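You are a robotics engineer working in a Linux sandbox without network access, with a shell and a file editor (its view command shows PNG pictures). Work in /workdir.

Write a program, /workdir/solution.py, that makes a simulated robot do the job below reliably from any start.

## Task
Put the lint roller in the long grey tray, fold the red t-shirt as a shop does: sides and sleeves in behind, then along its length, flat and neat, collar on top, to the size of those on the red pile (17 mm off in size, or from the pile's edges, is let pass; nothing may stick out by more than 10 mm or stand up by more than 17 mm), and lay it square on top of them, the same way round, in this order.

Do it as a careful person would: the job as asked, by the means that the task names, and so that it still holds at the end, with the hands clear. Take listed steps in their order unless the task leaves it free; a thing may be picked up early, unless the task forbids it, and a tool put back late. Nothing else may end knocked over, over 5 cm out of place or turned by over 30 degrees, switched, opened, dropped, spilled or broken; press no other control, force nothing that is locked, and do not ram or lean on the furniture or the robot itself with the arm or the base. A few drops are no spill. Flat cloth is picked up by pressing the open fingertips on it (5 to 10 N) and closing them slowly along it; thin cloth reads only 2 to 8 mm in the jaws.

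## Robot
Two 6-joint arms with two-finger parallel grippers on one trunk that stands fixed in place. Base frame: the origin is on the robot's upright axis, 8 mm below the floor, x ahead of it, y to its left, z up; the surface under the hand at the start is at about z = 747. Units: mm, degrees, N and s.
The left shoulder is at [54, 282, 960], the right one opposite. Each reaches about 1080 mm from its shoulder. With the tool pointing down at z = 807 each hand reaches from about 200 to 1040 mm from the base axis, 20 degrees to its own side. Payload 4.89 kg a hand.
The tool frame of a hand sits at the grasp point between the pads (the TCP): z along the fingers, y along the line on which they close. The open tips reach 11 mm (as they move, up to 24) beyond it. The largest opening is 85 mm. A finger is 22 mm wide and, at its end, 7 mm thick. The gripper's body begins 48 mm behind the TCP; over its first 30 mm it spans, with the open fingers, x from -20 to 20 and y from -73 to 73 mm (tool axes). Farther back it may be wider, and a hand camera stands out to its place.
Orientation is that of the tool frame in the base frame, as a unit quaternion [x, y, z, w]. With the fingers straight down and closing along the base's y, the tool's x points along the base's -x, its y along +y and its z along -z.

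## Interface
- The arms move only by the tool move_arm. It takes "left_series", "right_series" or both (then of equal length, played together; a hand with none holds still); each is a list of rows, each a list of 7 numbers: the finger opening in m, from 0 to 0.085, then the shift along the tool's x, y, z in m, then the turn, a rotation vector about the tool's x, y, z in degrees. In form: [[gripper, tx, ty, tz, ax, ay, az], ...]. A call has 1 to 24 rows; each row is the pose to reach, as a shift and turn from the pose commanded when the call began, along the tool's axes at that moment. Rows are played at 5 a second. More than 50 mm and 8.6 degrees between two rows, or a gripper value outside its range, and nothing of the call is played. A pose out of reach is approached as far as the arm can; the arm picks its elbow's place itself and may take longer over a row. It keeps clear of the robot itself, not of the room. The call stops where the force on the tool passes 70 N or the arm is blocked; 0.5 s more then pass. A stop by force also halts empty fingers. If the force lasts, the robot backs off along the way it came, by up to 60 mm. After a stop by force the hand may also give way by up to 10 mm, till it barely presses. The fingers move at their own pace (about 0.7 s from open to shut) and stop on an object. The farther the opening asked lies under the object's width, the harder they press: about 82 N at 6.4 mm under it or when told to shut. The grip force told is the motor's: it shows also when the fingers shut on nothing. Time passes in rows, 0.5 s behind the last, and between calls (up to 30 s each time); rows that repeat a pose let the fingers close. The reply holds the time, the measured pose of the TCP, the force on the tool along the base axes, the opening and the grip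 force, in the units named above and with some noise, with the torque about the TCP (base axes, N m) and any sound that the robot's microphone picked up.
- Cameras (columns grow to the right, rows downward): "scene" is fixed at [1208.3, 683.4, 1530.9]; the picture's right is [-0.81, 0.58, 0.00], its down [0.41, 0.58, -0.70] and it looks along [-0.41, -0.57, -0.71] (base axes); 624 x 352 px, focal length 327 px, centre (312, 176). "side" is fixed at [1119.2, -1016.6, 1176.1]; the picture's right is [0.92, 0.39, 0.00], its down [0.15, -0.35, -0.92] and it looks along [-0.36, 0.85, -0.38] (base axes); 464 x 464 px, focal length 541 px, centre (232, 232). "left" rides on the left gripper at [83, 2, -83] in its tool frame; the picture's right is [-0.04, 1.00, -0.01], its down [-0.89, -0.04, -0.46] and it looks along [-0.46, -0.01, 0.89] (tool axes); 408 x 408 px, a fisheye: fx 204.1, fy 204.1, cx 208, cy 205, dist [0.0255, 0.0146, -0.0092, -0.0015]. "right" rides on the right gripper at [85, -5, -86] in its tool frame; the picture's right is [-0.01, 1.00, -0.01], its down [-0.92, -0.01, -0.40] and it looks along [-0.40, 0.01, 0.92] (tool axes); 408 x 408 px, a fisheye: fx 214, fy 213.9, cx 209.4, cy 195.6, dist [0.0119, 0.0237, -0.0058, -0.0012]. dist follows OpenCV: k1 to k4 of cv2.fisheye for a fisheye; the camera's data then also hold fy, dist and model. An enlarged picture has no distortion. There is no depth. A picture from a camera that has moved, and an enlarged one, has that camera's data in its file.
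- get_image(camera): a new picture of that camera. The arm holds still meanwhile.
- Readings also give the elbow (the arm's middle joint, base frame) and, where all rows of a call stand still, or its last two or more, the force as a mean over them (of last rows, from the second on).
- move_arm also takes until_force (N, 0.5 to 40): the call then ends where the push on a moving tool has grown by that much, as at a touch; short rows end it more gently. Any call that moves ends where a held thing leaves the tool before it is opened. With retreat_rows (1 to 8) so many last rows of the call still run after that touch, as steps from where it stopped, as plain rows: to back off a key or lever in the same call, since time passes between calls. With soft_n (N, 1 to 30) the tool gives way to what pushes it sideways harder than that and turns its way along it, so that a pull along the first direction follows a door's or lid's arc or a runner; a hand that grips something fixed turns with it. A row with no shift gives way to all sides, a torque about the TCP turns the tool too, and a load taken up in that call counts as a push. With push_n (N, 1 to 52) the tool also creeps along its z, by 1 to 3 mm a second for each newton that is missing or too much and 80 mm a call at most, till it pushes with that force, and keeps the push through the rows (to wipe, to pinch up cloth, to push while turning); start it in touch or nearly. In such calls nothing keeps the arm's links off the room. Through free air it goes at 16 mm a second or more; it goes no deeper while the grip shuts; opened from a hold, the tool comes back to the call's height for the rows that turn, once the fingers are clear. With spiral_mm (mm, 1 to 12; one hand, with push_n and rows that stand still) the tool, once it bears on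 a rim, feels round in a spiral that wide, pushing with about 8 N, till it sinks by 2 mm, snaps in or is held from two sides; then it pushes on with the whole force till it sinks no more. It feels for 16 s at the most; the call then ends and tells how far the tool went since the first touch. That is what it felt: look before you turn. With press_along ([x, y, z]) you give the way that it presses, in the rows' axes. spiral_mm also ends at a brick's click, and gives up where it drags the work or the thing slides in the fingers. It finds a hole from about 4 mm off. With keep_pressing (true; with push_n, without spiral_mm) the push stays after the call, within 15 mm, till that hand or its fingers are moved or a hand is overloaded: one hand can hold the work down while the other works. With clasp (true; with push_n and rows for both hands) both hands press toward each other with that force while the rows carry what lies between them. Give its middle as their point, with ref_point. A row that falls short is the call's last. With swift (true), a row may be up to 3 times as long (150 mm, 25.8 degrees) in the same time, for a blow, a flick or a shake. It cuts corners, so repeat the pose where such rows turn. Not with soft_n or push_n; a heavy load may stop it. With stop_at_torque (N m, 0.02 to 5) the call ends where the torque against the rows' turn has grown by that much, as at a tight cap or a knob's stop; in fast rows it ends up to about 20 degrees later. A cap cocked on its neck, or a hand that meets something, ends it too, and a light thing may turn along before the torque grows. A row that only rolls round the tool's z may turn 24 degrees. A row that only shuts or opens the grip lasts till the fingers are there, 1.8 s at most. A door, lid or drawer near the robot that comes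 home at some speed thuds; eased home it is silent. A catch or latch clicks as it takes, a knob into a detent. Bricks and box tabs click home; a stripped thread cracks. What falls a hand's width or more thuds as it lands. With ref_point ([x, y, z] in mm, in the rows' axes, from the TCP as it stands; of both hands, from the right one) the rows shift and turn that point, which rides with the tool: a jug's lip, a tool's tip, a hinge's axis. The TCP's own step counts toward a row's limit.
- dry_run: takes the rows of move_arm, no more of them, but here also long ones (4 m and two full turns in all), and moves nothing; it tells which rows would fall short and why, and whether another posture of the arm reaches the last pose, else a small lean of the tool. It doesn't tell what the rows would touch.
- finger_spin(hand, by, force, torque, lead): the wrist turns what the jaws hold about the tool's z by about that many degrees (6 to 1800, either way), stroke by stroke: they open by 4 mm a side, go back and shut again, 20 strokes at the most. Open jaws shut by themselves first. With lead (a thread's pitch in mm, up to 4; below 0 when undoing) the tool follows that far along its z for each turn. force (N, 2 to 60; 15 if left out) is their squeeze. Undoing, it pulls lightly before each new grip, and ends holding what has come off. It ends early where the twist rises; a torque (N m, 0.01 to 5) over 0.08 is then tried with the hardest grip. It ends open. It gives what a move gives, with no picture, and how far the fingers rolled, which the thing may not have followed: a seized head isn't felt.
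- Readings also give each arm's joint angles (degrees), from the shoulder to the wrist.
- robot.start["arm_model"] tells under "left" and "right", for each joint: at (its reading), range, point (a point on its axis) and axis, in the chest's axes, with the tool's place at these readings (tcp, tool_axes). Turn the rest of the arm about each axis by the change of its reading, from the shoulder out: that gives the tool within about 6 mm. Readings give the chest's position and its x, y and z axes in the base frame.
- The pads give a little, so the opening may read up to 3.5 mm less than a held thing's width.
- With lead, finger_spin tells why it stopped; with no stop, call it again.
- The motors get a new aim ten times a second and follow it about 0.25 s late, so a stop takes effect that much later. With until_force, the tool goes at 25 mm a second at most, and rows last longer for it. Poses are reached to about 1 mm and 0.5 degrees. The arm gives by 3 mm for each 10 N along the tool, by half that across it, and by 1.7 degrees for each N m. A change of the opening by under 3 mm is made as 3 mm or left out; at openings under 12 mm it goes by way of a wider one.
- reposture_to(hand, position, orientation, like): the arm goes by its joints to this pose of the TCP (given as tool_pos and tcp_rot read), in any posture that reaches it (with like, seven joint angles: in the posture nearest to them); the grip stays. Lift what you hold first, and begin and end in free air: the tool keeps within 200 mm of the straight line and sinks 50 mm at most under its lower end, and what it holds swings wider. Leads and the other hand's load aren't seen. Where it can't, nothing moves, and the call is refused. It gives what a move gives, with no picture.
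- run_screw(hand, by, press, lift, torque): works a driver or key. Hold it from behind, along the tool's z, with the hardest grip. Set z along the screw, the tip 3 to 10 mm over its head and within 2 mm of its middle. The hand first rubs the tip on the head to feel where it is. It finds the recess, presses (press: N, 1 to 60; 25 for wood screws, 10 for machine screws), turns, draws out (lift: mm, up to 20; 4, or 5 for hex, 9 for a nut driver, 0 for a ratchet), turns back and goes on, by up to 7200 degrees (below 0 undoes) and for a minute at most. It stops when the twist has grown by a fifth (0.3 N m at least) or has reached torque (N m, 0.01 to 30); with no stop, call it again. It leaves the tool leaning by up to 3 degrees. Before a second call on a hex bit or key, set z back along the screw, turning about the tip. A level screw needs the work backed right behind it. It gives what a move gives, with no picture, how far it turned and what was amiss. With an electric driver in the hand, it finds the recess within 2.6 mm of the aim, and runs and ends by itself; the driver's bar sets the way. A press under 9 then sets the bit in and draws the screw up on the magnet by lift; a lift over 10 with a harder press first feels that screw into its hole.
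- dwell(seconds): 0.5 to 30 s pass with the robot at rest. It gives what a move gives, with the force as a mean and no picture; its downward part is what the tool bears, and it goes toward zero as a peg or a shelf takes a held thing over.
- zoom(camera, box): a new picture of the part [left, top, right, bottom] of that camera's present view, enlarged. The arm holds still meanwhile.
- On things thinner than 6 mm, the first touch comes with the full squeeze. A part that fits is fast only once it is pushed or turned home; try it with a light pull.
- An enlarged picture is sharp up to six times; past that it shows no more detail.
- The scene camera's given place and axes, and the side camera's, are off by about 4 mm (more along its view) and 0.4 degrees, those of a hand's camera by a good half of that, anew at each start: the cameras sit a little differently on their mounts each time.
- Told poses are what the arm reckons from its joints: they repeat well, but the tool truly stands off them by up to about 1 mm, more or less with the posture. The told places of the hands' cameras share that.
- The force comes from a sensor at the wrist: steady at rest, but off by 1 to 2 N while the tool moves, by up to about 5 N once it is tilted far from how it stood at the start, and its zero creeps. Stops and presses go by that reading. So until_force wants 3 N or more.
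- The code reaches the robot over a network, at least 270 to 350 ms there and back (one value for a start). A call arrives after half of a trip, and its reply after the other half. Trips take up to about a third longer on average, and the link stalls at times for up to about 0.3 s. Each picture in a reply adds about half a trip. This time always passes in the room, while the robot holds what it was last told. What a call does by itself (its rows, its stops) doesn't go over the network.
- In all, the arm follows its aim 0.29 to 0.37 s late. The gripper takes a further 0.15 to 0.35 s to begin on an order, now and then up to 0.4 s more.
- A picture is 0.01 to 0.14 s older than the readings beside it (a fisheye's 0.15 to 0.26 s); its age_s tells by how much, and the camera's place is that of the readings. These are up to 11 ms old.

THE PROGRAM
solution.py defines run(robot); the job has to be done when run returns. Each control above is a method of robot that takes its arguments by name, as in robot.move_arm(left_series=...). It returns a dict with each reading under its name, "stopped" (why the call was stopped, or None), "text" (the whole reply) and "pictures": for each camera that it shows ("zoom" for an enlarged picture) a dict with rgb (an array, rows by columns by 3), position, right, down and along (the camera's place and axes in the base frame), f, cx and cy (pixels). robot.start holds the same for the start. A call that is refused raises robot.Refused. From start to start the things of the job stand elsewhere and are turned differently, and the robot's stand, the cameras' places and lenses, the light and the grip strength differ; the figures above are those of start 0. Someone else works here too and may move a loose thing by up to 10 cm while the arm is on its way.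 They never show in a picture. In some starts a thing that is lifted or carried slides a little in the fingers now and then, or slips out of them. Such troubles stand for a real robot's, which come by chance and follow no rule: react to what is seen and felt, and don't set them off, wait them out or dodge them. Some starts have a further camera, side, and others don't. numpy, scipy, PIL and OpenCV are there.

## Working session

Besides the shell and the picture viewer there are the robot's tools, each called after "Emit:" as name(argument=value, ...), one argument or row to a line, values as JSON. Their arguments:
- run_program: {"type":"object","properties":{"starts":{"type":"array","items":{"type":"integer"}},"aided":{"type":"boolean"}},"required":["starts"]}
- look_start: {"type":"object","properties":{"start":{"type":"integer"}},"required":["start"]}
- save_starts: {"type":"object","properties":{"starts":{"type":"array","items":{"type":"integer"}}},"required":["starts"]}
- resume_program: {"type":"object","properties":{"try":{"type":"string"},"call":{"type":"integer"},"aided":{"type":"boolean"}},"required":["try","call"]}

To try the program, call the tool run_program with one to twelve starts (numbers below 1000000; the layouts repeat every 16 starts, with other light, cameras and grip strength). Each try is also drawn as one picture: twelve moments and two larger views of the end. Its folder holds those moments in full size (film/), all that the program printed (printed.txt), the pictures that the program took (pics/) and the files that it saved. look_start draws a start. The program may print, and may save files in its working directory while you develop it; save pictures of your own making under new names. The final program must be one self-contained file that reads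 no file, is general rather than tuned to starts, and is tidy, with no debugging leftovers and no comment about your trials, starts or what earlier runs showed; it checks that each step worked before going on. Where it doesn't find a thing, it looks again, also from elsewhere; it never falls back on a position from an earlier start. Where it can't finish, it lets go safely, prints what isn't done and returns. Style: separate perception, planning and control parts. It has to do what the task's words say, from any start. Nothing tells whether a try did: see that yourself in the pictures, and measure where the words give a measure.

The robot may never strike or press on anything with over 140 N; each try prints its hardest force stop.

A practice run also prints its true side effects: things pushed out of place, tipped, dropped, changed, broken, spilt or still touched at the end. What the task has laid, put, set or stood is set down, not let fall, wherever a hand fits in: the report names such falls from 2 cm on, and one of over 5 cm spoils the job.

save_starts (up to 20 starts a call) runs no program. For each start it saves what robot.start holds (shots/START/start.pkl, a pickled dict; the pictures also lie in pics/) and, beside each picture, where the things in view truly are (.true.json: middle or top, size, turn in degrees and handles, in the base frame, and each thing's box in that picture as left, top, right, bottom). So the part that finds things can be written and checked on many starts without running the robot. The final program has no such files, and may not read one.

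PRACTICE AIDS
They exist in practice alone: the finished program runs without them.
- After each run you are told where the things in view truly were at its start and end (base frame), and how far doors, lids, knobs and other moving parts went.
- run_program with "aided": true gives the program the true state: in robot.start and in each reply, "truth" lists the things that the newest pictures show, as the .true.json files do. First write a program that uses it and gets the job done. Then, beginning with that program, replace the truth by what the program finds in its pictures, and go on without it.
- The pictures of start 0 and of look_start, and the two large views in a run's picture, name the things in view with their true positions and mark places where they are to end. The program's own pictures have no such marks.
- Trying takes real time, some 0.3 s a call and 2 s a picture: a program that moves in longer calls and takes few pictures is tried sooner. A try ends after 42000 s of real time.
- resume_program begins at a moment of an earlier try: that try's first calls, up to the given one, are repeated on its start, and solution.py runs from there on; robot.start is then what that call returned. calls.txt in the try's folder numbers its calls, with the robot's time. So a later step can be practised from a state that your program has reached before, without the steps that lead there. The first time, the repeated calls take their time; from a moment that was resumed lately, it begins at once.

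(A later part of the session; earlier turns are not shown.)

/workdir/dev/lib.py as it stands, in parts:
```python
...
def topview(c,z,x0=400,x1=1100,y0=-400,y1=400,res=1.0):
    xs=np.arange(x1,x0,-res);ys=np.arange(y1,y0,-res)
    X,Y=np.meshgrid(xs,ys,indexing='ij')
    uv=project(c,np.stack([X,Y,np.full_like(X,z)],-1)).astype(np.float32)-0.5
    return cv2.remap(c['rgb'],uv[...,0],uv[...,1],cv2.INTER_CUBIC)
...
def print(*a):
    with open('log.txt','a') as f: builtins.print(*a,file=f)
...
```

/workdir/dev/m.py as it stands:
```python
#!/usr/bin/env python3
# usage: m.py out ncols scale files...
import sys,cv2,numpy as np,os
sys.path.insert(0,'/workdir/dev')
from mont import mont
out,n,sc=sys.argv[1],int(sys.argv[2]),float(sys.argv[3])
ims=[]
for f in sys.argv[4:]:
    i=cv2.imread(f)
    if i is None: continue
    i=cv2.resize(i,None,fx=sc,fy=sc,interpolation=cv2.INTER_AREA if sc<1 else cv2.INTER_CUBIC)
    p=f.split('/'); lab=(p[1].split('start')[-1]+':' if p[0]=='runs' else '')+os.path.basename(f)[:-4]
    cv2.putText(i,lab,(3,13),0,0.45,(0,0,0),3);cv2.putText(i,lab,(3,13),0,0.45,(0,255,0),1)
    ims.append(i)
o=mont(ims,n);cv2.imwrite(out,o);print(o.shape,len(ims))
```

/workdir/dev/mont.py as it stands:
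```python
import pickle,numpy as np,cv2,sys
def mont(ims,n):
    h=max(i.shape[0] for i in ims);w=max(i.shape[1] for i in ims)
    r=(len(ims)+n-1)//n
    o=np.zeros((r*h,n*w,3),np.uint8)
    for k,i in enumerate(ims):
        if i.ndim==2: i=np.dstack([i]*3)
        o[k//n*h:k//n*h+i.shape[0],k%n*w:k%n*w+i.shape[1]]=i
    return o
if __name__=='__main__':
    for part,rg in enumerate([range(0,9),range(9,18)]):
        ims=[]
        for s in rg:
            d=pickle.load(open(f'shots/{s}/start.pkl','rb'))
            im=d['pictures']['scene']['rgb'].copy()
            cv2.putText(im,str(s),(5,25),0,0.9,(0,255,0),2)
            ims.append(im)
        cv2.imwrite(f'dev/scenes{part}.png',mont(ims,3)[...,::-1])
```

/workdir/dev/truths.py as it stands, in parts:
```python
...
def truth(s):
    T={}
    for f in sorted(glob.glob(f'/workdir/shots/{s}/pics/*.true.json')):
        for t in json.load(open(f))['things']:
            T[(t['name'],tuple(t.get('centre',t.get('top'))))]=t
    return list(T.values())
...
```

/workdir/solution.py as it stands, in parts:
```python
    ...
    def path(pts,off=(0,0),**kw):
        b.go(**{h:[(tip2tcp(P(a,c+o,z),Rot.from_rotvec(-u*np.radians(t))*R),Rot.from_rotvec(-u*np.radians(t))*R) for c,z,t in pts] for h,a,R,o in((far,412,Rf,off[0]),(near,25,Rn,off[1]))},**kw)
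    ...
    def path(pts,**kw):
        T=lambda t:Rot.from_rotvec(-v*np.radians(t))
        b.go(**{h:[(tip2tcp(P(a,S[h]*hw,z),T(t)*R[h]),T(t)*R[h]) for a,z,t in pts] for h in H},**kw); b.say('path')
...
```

View /tmp/m_l.png

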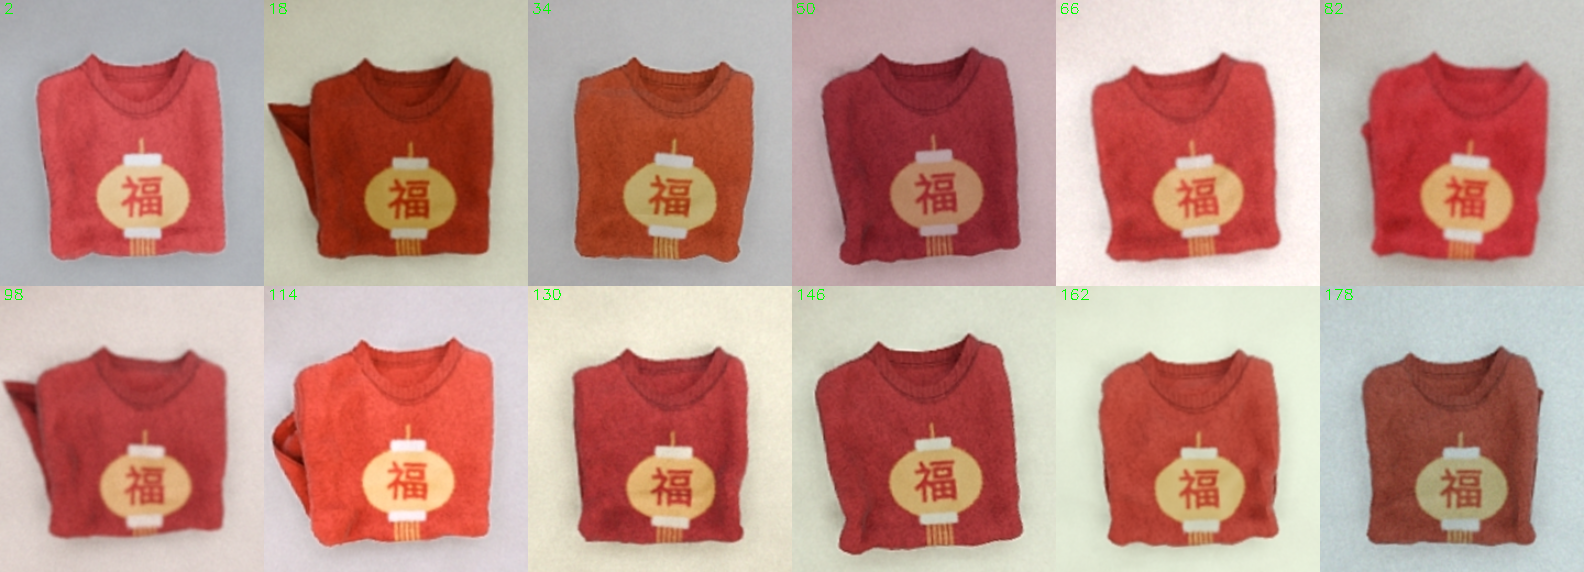

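View /tmp/m_p.png

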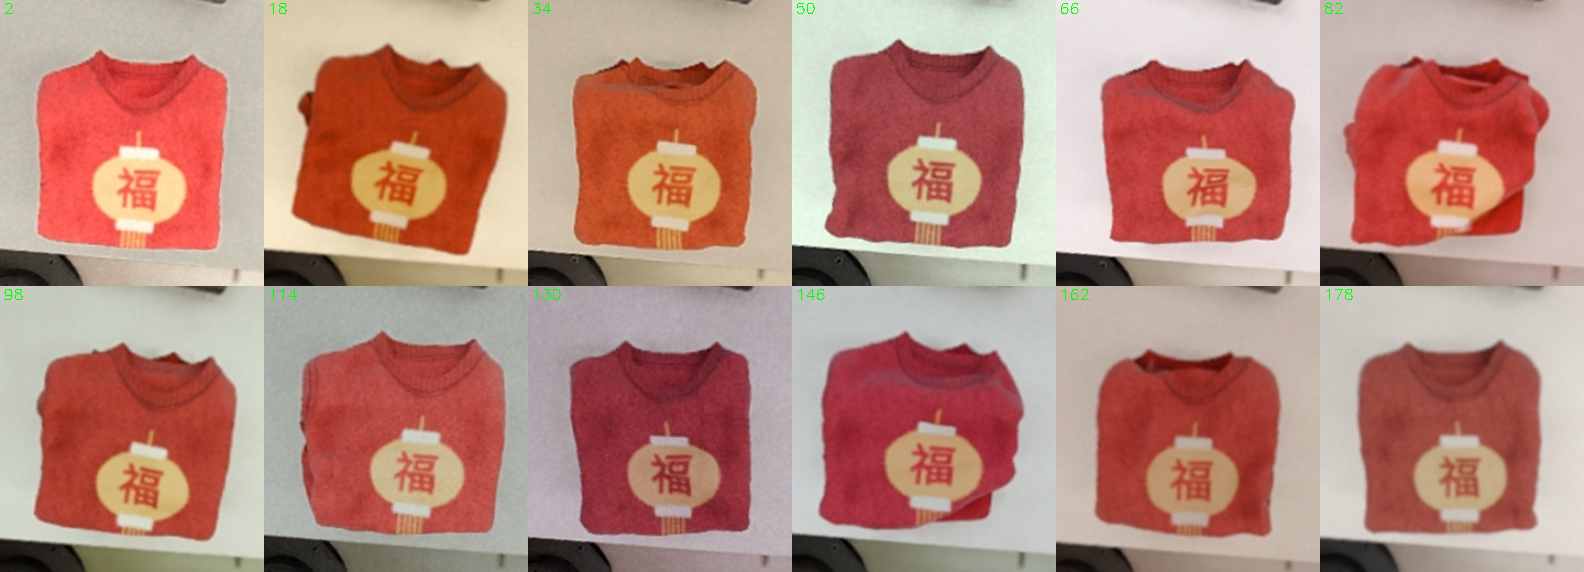

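View /tmp/m_e.png

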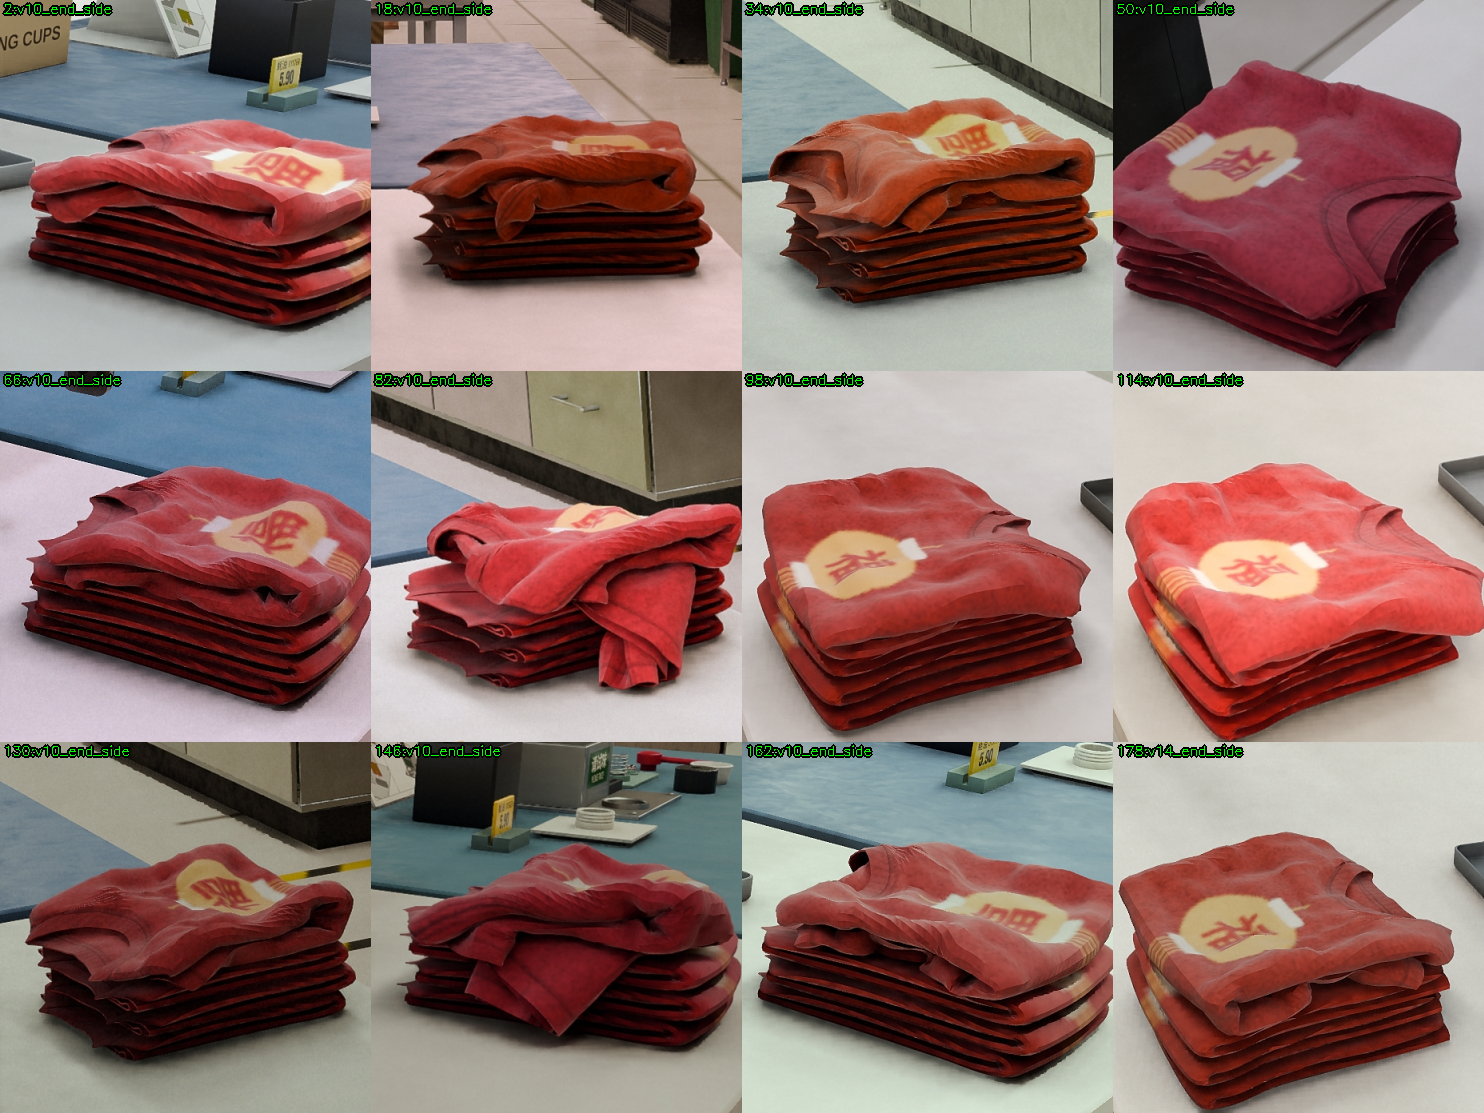

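```bash
cd /workdir; for s in 2 18 34 50 66 82 98 114 130 146 162 178; do echo "== $s"; grep -E "^(strip|packet|end|pressed|taper|lean| frame)|pinched" runs/008_start$s/log.txt | sed -E 's/F\[[^]]*\]//g; s/[lr]:\[[^]]*\]//g' | tail -n +2| cut -c1-190; done
```

```text
== 2
 frame O [507.  66.] yaw 3.5 len 435 widths [186, 185, 190, 192, 195, 197, 198, 199, 197, 195, 194, 193, 190]
strip own [[1, 44, 1], [-2, -29, 1], [326, 53, 1], [340, -41, 5]] neck [429, -11, 1] top 24.0 corn [[417, 84], [2, 91], [-3, -95], [426, -93]]
taper 14 hw 40 peak 185
[37] pinched rt681  g6.0   g7.6  
 frame O [650.  74.] yaw 4.3 len 228 widths [200, 200, 198, 203, 208, 208, 206]
packet own [[200, 73, 7], [192, -44, 7], [128, 42, 5], [148, -23, 10]] neck [220, -17, 2] top 38.0 corn [[201, 98], [10, 94], [3, -96], [209, -105]]
lean 12 45 -3
[66] pinched rt1303  g6.8   g4.8  
end own [[192, 90, 2], [192, -50, 9], [133, 34, 5], [144, -8, 10]] neck [214, -9, 2] top 40.0 corn [[192, 108], [13, 101], [6, -94], [203, -98]]
== 18
 frame O [507.  58.] yaw 4.2 len 429 widths [188, 187, 189, 192, 194, 194, 196, 195, 193, 192, 190, 188, 186]
strip own [[0, 56, 1], [-2, -25, 1], [325, 60, 1], [341, -36, 5]] neck [431, -8, 1] top 26.0 corn [[419, 87], [7, 96], [-2, -92], [427, -90]]
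taper 14 hw 40 peak 205
[40] pinched rt916  g4.8   g6.0  
 frame O [644.  54.] yaw 12.1 len 232 widths [125, 200, 205, 218, 230, 243, 250]
packet own [[216, 135, 16], [201, -71, 7], [145, 30, 5], [148, -21, 10]] neck [221, -36, 3] top 46.0 corn [[216, 135], [33, 108], [0, -78], [195, -123]]
lean 25 55 -2
[67] pinched rt1503  g7.2   g5.2  
end own [[170, 101, -26], [178, -80, 1], [150, 21, 5], [141, -17, 11]] neck [213, -33, 2] top 40.0 corn [[34, 113], [0, -79], [188, -120], [212, 84]]
== 34
 frame O [502.  59.] yaw 0.6 len 436 widths [186, 185, 186, 185, 187, 187, 186, 185, 184, 183, 184, 184, 181, 178]
strip own [[1, 44, 1], [-2, -32, 1], [334, 64, 1], [343, -51, 5]] neck [431, -13, 1] top 25.0 corn [[428, 63], [2, 91], [-1, -97], [427, -94]]
taper -15 hw 40 peak 205
[36] pinched rt644  g5.1   g6.7  
 frame O [642.  65.] yaw -3.0 len 225 widths [187, 189, 190, 197, 202, 203]
packet own [[189, 62, 10], [176, -24, 12], [130, 41, 22], [156, -28, 22]] neck [217, -17, 1] top 43.0 corn [[199, 98], [9, 86], [7, -88], [212, -106]]
lean 45 50 12
[62] pinched rt1177  g5.6   g5.1  
end own [[170, 74, 2], [181, -33, 15], [141, 23, 5], [144, -17, 11]] neck [204, -18, 2] top 44.0 corn [[193, 96], [14, 89], [11, -92], [204, -97]]
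== 50
 frame O [505.  62.] yaw 4.0 len 438 widths [188, 187, 191, 195, 198, 199, 201, 201, 201, 200, 198, 196, 195, 193]
strip own [[6, 45, 1], [0, -27, 1], [330, 54, 1], [340, -34, 5]] neck [433, -10, 1] top 26.0 corn [[422, 85], [7, 92], [-1, -92], [429, -92]]
taper 14 hw 55 peak 185
[39] pinched rt938  g6.0   g6.4  
 frame O [645.  70.] yaw 6.0 len 232 widths [207, 200, 204, 211, 216, 217, 215]
packet own [[187, 79, 6], [187, -32, 8], [132, 38, 5], [152, -7, 9]] neck [225, -15, 1] top 43.0 corn [[203, 108], [8, 93], [5, -95], [215, -105]]
lean 25 40 4
[68] pinched rt1658  g6.4   g4.8  
end own [[185, 85, 2], [186, -42, 8], [136, 28, 5], [154, -7, 9]] neck [220, -18, 2] top 46.0 corn [[202, 107], [10, 95], [3, -98], [208, -108]]
== 66
 frame O [510.  62.] yaw 3.1 len 430 widths [189, 186, 189, 187, 186, 188, 190, 190, 191, 189, 189, 187, 185]
strip own [[-1, 61, 2], [0, -23, 1], [327, 57, 1], [338, -39, 5]] neck [428, -3, 1] top 26.0 corn [[416, 88], [7, 100], [-2, -93], [423, -92]]
taper 14 hw 55 peak 205
[40] pinched rt1095  g6.6   g6.6  
 frame O [652.  69.] yaw 5.2 len 222 widths [199, 188, 194, 200, 204, 208]
packet own [[190, 75, 12], [187, -35, 5], [134, 30, 5], [135, -21, 10]] neck [215, -2, 1] top 41.0 corn [[202, 95], [14, 93], [10, -96], [211, -102]]
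lean 12 45 -3
[66] pinched rt1745  g7.4   g5.5  
end own [[175, 75, 2], [176, -49, 1], [136, 24, 5], [137, -20, 13]] neck [203, -7, 2] top 42.0 corn [[186, 98], [8, 84], [14, -105], [196, -97]]
== 82
 frame O [502.  56.] yaw 0.1 len 437 widths [190, 189, 191, 188, 186, 184, 184, 184, 181, 180, 179, 178, 177, 175]
strip own [[0, 49, 1], [-6, -28, 1], [326, 74, 1], [343, -50, 5]] neck [430, -9, 1] top 24.0 corn [[419, 88], [2, 95], [-3, -95], [430, -80]]
taper -15 hw 55 peak 205
[37] pinched rt937  g5.7   g6.5  
 frame O [641.  55.] yaw -1.5 len 229 widths [185, 187, 187, 201, 206, 204, 202]
packet own [[175, 65, 9], [200, -41, 13], [134, 47, 11], [161, -10, 10]] neck [220, -21, 3] top 42.0 corn [[210, 87], [4, 84], [7, -84], [208, -101]]
lean 25 55 -2
[65] pinched rt1619  g8.1   g3.1  
end own [[174, 74, 9], [142, 146, -54], [147, 30, 1], [154, 25, 1]] neck [172, -13, 2] top 50.0 corn [[11, 104], [17, -5], [175, -102], [204, 84]]
== 98
 frame O [517.  64.] yaw 3.3 len 424 widths [192, 194, 195, 195, 195, 196, 196, 196, 194, 191, 191, 190, 187]
strip own [[-6, 66, 1], [-11, -28, 1], [317, 59, 1], [331, -31, 5]] neck [421, -6, 1] top 27.0 corn [[409, 89], [-5, 102], [-11, -94], [418, -88]]
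taper 14 hw 40 peak 185
[40] pinched rt931  g3.8   g5.1  
 frame O [666.  68.] yaw 8.0 len 214 widths [191, 198, 208, 217, 228, 241]
packet own [[197, 139, 19], [179, -32, 2], [134, 24, 5], [149, -1, 7]] neck [199, -33, 2] top 42.0 corn [[197, 139], [12, 99], [-7, -87], [172, -124]]
lean 45 50 12
[72] pinched rt1777  g5.8   g6.7  
end own [[153, 121, -29], [184, -59, 1], [142, 8, 5], [147, -4, 8]] neck [196, -33, 5] top 43.0 corn [[14, 99], [-6, -94], [175, -116], [193, 94]]
== 114
 frame O [509.  64.] yaw 3.0 len 433 widths [187, 186, 188, 192, 194, 196, 197, 198, 198, 197, 196, 195, 194]
strip own [[3, 47, 1], [0, -29, 1], [332, 52, 1], [339, -33, 5]] neck [431, -5, 1] top 25.0 corn [[410, 92], [1, 94], [-2, -93], [423, -95]]
taper 14 hw 40 peak 205
[37] pinched rt868  g3.5   g6.1  
 frame O [653.  78.] yaw 2.9 len 225 widths [201, 212, 230, 247, 252, 227, 224]
packet own [[163, 100, 8], [200, -54, 12], [144, 19, 5], [165, 4, 5]] neck [221, -25, 3] top 46.0 corn [[197, 105], [5, 87], [4, -102], [204, -124]]
lean 25 40 4
[67] pinched rt1679  g6.7   g6.4  
end own [[162, 96, -5], [197, -60, 9], [145, 11, 5], [162, 8, 5]] neck [217, -32, 2] top 47.0 corn [[187, 111], [9, 90], [3, -108], [201, -120]]
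== 130
 frame O [505.  59.] yaw 0.6 len 432 widths [185, 183, 185, 185, 184, 184, 184, 183, 180, 180, 179, 177, 176]
strip own [[-1, 47, 1], [-7, -25, 1], [324, 72, 1], [340, -49, 5]] neck [428, -12, 1] top 23.0 corn [[416, 83], [1, 94], [-4, -94], [429, -84]]
taper -15 hw 40 peak 205
[36] pinched rt836  g5.7   g7.2  
 frame O [647.  62.] yaw -0.1 len 218 widths [187, 179, 186, 195, 198, 198]
packet own [[189, 69, 10], [189, -35, 16], [128, 51, 6], [147, -25, 12]] neck [212, -14, 4] top 43.0 corn [[190, 102], [3, 82], [8, -87], [209, -94]]
lean 12 45 -3
[66] pinched rt1553  g6.1   g5.3  
end own [[185, 75, 3], [189, -44, 2], [124, 45, 5], [146, -21, 15]] neck [207, -7, 2] top 45.0 corn [[184, 107], [2, 76], [9, -96], [200, -95]]
== 146
 frame O [505.  59.] yaw 4.1 len 438 widths [189, 186, 192, 195, 197, 199, 201, 200, 201, 199, 198, 195, 193, 189]
strip own [[6, 50, 1], [0, -27, 1], [328, 57, 1], [342, -33, 5]] neck [434, -9, 1] top 27.0 corn [[423, 86], [11, 92], [0, -90], [429, -90]]
taper 14 hw 55 peak 185
[38] pinched rt724  g6.4   g6.4  
 frame O [639.  66.] yaw 8.1 len 236 widths [207, 202, 206, 214, 217, 220, 218]
packet own [[188, 81, 7], [191, -36, 8], [136, 42, 5], [159, 1, 8]] neck [230, -18, 1] top 47.0 corn [[212, 106], [20, 96], [8, -96], [217, -106]]
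lean 25 55 -2
[63] pinched rt1192  g5.6   g3.6  
end own [[180, 94, -4], [110, 123, -44], [160, 12, 1], [150, 39, 1]] neck [210, -24, 2] top 55.0 corn [[19, 97], [66, -99], [191, -101], [205, 104]]
== 162
 frame O [514.  60.] yaw 4.0 len 423 widths [180, 182, 187, 188, 192, 192, 191, 191, 191, 191, 188, 190, 187]
strip own [[-5, 51, 1], [-7, -35, 1], [322, 54, 1], [332, -39, 5]] neck [422, -8, 1] top 30.0 corn [[414, 76], [1, 89], [-7, -94], [421, -89]]
taper 14 hw 55 peak 205
[38] pinched rt973  g5.9   g5.9  
 frame O [653.  73.] yaw 1.8 len 215 widths [193, 184, 195, 199, 203, 202]
packet own [[190, 64, 7], [194, -44, 7], [115, 27, 5], [139, -9, 15]] neck [211, -8, 1] top 41.0 corn [[192, 94], [8, 87], [15, -95], [206, -99]]
lean 45 50 12
[68] pinched rt1744  g5.9   g5.2  
end own [[177, 66, 5], [176, -58, 5], [113, 33, 6], [142, -8, 14]] neck [179, -6, 2] top 44.0 corn [[188, 87], [13, 97], [13, -91], [194, -87]]
== 178
 frame O [506.  55.] yaw -0.4 len 427 widths [177, 181, 183, 184, 183, 183, 183, 181, 179, 177, 177, 175, 175]
strip own [[-2, 46, 1], [-4, -23, 1], [329, 71, 1], [337, -44, 5]] neck [427, -6, 1] top 23.0 corn [[414, 87], [-1, 93], [-3, -94], [426, -87]]
pressed own [[-1, 47, 1], [-3, -25, 1], [328, 71, 1], [337, -44, 5]] neck [427, -6, 1] top 21.0 corn [[414, 87], [2, 94], [-2, -96], [426, -86]]
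taper -15 hw 55 peak 205
[54] pinched rt984  g5.9   g6.5  
 frame O [647.  54.] yaw -0.2 len 217 widths [189, 181, 182, 187, 192, 201]
packet own [[196, 65, 8], [192, -51, 6], [130, 48, 6], [142, -26, 12]] neck [210, -3, 3] top 41.0 corn [[189, 101], [9, 95], [5, -86], [214, -84]]
lean 25 40 4
[81] pinched rt1680  g6.8   g5.7  
end own [[191, 75, 10], [187, -60, 1], [131, 50, 12], [141, -20, 18]] neck [207, 0, 2] top 43.0 corn [[184, 105], [5, 94], [9, -90], [208, -80]]
```

```bash
cd /workdir; python3 dev/m.py /tmp/a.png 3 1.0 runs/008_start178/v*_before_side.png runs/008_start178/v*_after_side.png runs/008_start178/v*_rel_side.png runs/008_start{2,34,130}/v*_up_side.png
```

```text
(928, 1392, 3) 6
```

View /tmp/a.png

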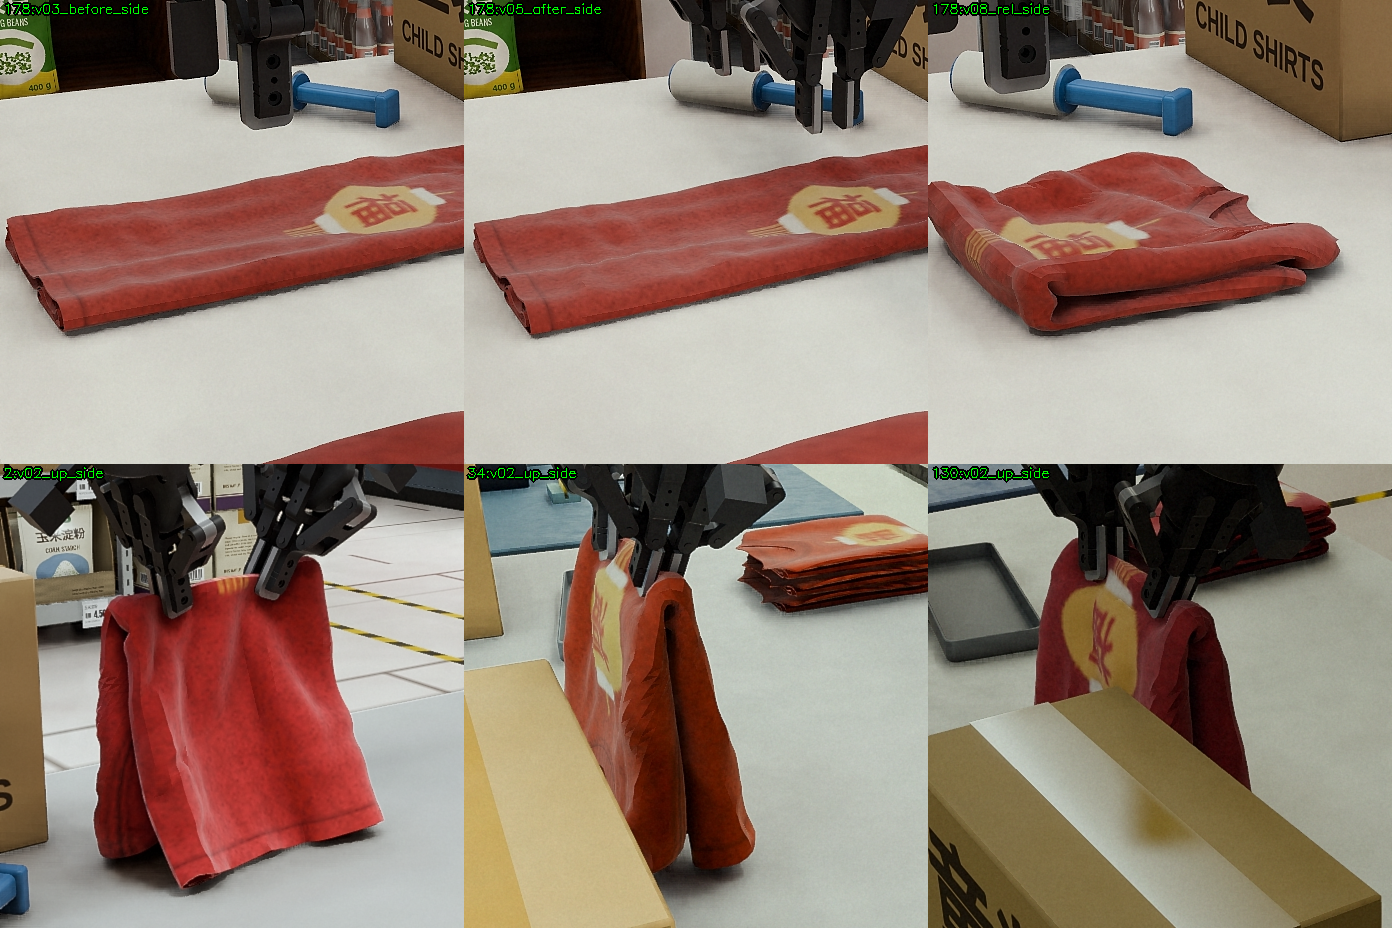

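```bash
cd /workdir; cp solution.py dev/exp_008.py
cat dev/truths.py; python3 - <<E
import sys; sys.path.insert(0,'dev')
from truths import *
import json
t=truth(2)
for k,v in (t.items() if isinstance(t,dict) else enumerate(t)): print(k,json.dumps({a:b for a,b in v.items() if a!='box'})[:520])
E
```

```text
import json,glob,pickle,numpy as np,sys
def truth(s):
    T={}
    for f in sorted(glob.glob(f'/workdir/shots/{s}/pics/*.true.json')):
        for t in json.load(open(f))['things']:
            T[(t['name'],tuple(t.get('centre',t.get('top'))))]=t
    return list(T.values())
if __name__=='__main__':
  for s in range(20):
    d=pickle.load(open(f'shots/{s}/start.pkl','rb'))
    print('==',s,list(d['pictures']),d['left_tool_pos'],d['right_tool_pos'],d['pictures']['scene']['position'],d['pictures']['scene']['f'])
    for t in truth(s):
        print('  ',{k:v for k,v in t.items() if k not in('box','corners','tilt','lies_open')})
0 {"name": "lint roller", "centre": [849.0, 359.0, 757.0], "size": [42.0, 204.0, 42.0], "yaw": 35.0, "tilt": 0, "foot_top_z": [736.0, 778.0]}
1 {"name": "roller tray", "top": [836.0, -448.0, 740.0], "size": [254.0, 88.0], "yaw": -103.0}
2 {"name": "red t-shirt", "centre": [733.0, -27.0, 738.0], "corners": [[850.0, 224.0, 739.0], [503.0, 142.0, 738.0], [500.0, -191.0, 738.0], [845.0, -281.0, 739.0]], "top_z": 743.0, "own_corners": [[503.0, 142.0, 738.0], [500.0, -191.0, 738.0], [845.0, -281.0, 739.0], [850.0, 224.0, 739.0]], "lies_open": 1.0, "neck": [936.0, -29.0, 737.0]}
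3 {"name": "folded red t-shirt", "centre": [559.0, -439.0, 788.0], "size": [189.0, 229.0, 21.0], "yaw": -92.0, "tilt": 0, "foot_top_z": [777.0, 798.0]}
4 {"name": "folded red t-shirt", "centre": [561.0, -436.0, 767.0], "size": [189.0, 229.0, 21.0], "yaw": -91.0, "tilt": 0, "foot_top_z": [754.0, 779.0]}
5 {"name": "folded red t-shirt", "centre": [567.0, -444.0, 746.0], "size": [189.0, 229.0, 21.0], "yaw": -93.0, "tilt": 0, "foot_top_z": [733.0, 758.0]}
6 {"name": "long grey tray", "centre": [836.0, -448.0, 748.0], "size": [260.0, 94.0, 24.0], "yaw": -103.0, "tilt": 0, "foot_top_z": [736.0, 759.0]}
```

```bash
cd /workdir; python3 - <<E
import sys; sys.path.insert(0,'dev')
from truths import *
from lib import topview
from mont import mont
import cv2
ims=[]
for s in range(16):
    d=pickle.load(open(f'shots/{s}/start.pkl','rb')); T=truth(s)
    zt=[t for t in T if t['name']=='lint roller'][0]['foot_top_z'][0]
    a=topview(d['pictures']['left'],zt,420,1150,0,620,3.2); b=topview(d['pictures']['right'],zt,420,1150,-720,0,3.2)
    i=np.hstack([a,b])[...,::-1].copy(); cv2.putText(i,str(s),(3,13),0,0.5,(0,255,0),1); ims.append(i)
    r=[t for t in T if t['name']=='lint roller'][0]; tr=[t for t in T if t['name']=='long grey tray'][0]; p=[t for t in T if t['name'].startswith('folded')]; p.sort(key=lambda t:-t['centre'][2])
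    print(s,zt,'rol',r['centre'][:2],r['size'][:2],r['yaw'],'tray',tr['centre'][:2],tr['size'],tr['yaw'],'pile',p[0]['centre'][:2],p[0]['size'],[q['yaw'] for q in p],p[0]['foot_top_z'][1]-zt)
cv2.imwrite('/tmp/a.png',mont(ims,4))
E
```

```text
Traceback (most recent call last):
  File "<stdin>", line 12, in <module>
IndexError: list index out of range
```

View /tmp/a.png

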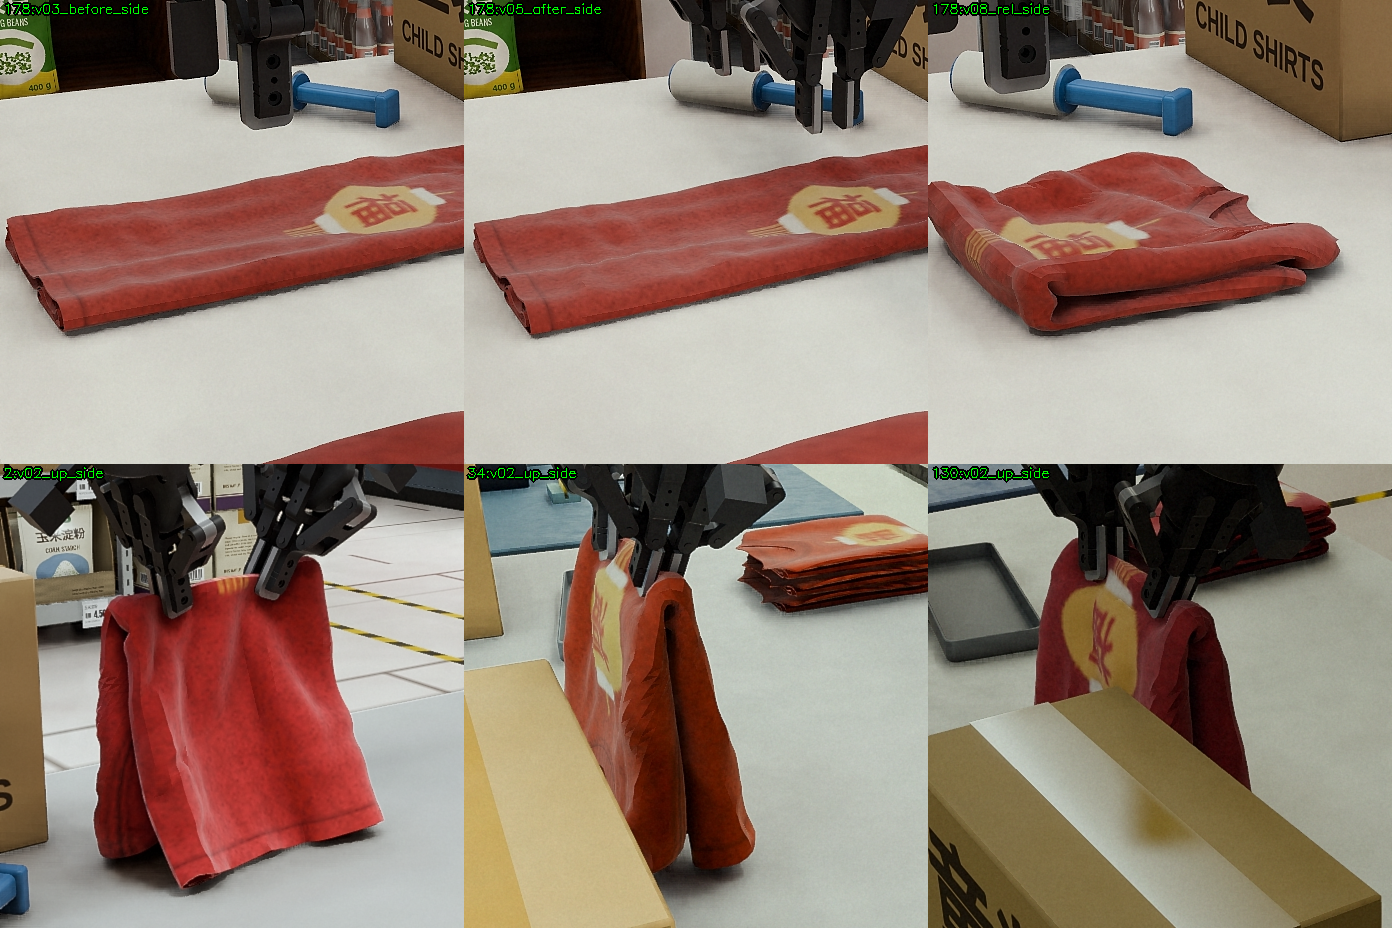

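```bash
cd /workdir; rm /tmp/a.png; python3 - <<E
import sys; sys.path.insert(0,'dev')
from truths import *
from lib import topview
from mont import mont
import cv2
ims=[]
for s in range(16):
    d=pickle.load(open(f'shots/{s}/start.pkl','rb')); T=truth(s)
    zt=[t for t in T if t['name']=='lint roller'][0]['foot_top_z'][0]
    a=topview(d['pictures']['left'],zt,420,1150,0,620,3.2); b=topview(d['pictures']['right'],zt,420,1150,-720,0,3.2)
    i=np.hstack([a,b])[...,::-1].copy(); cv2.putText(i,str(s),(3,13),0,0.5,(0,255,0),1); ims.append(i)
    r=[t for t in T if t['name']=='lint roller'][0]; tr=[t for t in T if t['name']=='roller tray'][0]; p=[t for t in T if t['name'].startswith('folded')]; p.sort(key=lambda t:-t['centre'][2])
    sh=[t for t in T if t['name']=='red t-shirt'][0]; C=np.array(sh['own_corners'])
    print(s,zt,'rol',r['centre'][:2],r['size'][:2],r['yaw'],'tray',tr['top'][:2],tr['size'],tr['yaw'],'pile',p[0]['centre'][:2],p[0]['size'],[q['yaw'] for q in p],p[0]['foot_top_z'][1]-zt,'hem',round(np.linalg.norm(C[0]-C[1])),round(np.linalg.norm(C[2]-C[3])))
cv2.imwrite('/tmp/a.png',mont(ims,4))
E
```

```text
0 747.0 rol [896.0, 390.0] [46.0, 222.0] -151.0 tray [903.0, -479.0] [256.0, 90.0] -93.0 pile [674.0, -428.0] [189.0, 229.0, 21.0] [-92.0, -91.0, -93.0] 63.0 hem 333 505
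1 736.0 rol [579.0, 355.0] [42.0, 205.0] -37.0 tray [939.0, -402.0] [252.0, 87.0] -91.0 pile [675.0, -421.0] [189.0, 229.0, 21.0] [-80.0, -79.0, -82.0] 63.0 hem 332 504
2 736.0 rol [849.0, 359.0] [42.0, 204.0] 35.0 tray [836.0, -448.0] [254.0, 88.0] -103.0 pile [559.0, -439.0] [189.0, 229.0, 21.0] [-92.0, -91.0, -93.0] 62.0 hem 333 505
3 731.0 rol [599.0, 416.0] [43.0, 210.0] -118.0 tray [867.0, -334.0] [253.0, 89.0] -97.0 pile [660.0, -309.0] [189.0, 229.0, 21.0] [-82.0, -80.0, -83.0] 62.0 hem 246 505
4 735.0 rol [738.0, 365.0] [43.0, 205.0] 130.0 tray [848.0, -448.0] [250.0, 87.0] -102.0 pile [589.0, -410.0] [189.0, 229.0, 21.0] [-100.0, -99.0, -102.0] 63.0 hem 332 505
5 730.0 rol [746.0, 235.0] [42.0, 202.0] -117.0 tray [874.0, -539.0] [254.0, 88.0] -101.0 pile [614.0, -381.0] [189.0, 229.0, 21.0] [-94.0, -93.0, -95.0] 63.0 hem 333 505
6 733.0 rol [723.0, 353.0] [41.0, 198.0] -93.0 tray [872.0, -389.0] [252.0, 92.0] -68.0 pile [646.0, -310.0] [189.0, 229.0, 21.0] [-93.0, -91.0, -94.0] 63.0 hem 332 401
7 745.0 rol [811.0, 335.0] [44.0, 212.0] -106.0 tray [861.0, -494.0] [244.0, 92.0] -82.0 pile [640.0, -398.0] [189.0, 229.0, 21.0] [-94.0, -92.0, -95.0] 62.0 hem 333 504
8 744.0 rol [711.0, 377.0] [41.0, 200.0] -70.0 tray [940.0, -331.0] [245.0, 88.0] -83.0 pile [685.0, -410.0] [189.0, 229.0, 21.0] [-93.0, -92.0, -95.0] 63.0 hem 333 478
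9 738.0 rol [704.0, 385.0] [43.0, 209.0] 137.0 tray [847.0, -425.0] [259.0, 93.0] -103.0 pile [583.0, -360.0] [189.0, 229.0, 21.0] [-93.0, -91.0, -94.0] 63.0 hem 304 505
10 736.0 rol [798.0, 410.0] [42.0, 203.0] -66.0 tray [866.0, -378.0] [263.0, 91.0] -98.0 pile [610.0, -330.0] [189.0, 229.0, 21.0] [-92.0, -91.0, -94.0] 63.0 hem 271 504
11 742.0 rol [897.0, 307.0] [42.0, 203.0] -114.0 tray [939.0, -487.0] [258.0, 93.0] -108.0 pile [659.0, -476.0] [189.0, 229.0, 21.0] [-99.0, -97.0, -100.0] 62.0 hem 332 505
12 743.0 rol [671.0, 373.0] [43.0, 205.0] 26.0 tray [898.0, -414.0] [257.0, 87.0] -110.0 pile [648.0, -343.0] [189.0, 229.0, 21.0] [-95.0, -94.0, -96.0] 63.0 hem 334 483
13 747.0 rol [689.0, 454.0] [43.0, 206.0] -66.0 tray [880.0, -363.0] [261.0, 89.0] -114.0 pile [627.0, -375.0] [189.0, 229.0, 21.0] [-91.0, -90.0, -92.0] 62.0 hem 333 504
14 749.0 rol [796.0, 436.0] [45.0, 216.0] -153.0 tray [856.0, -381.0] [250.0, 89.0] -86.0 pile [626.0, -388.0] [189.0, 229.0, 21.0] [-94.0, -93.0, -96.0] 63.0 hem 333 504
15 747.0 rol [733.0, 326.0] [44.0, 214.0] 88.0 tray [893.0, -474.0] [259.0, 92.0] -95.0 pile [617.0, -436.0] [189.0, 229.0, 21.0] [-100.0, -99.0, -102.0] 63.0 hem 334 478
```

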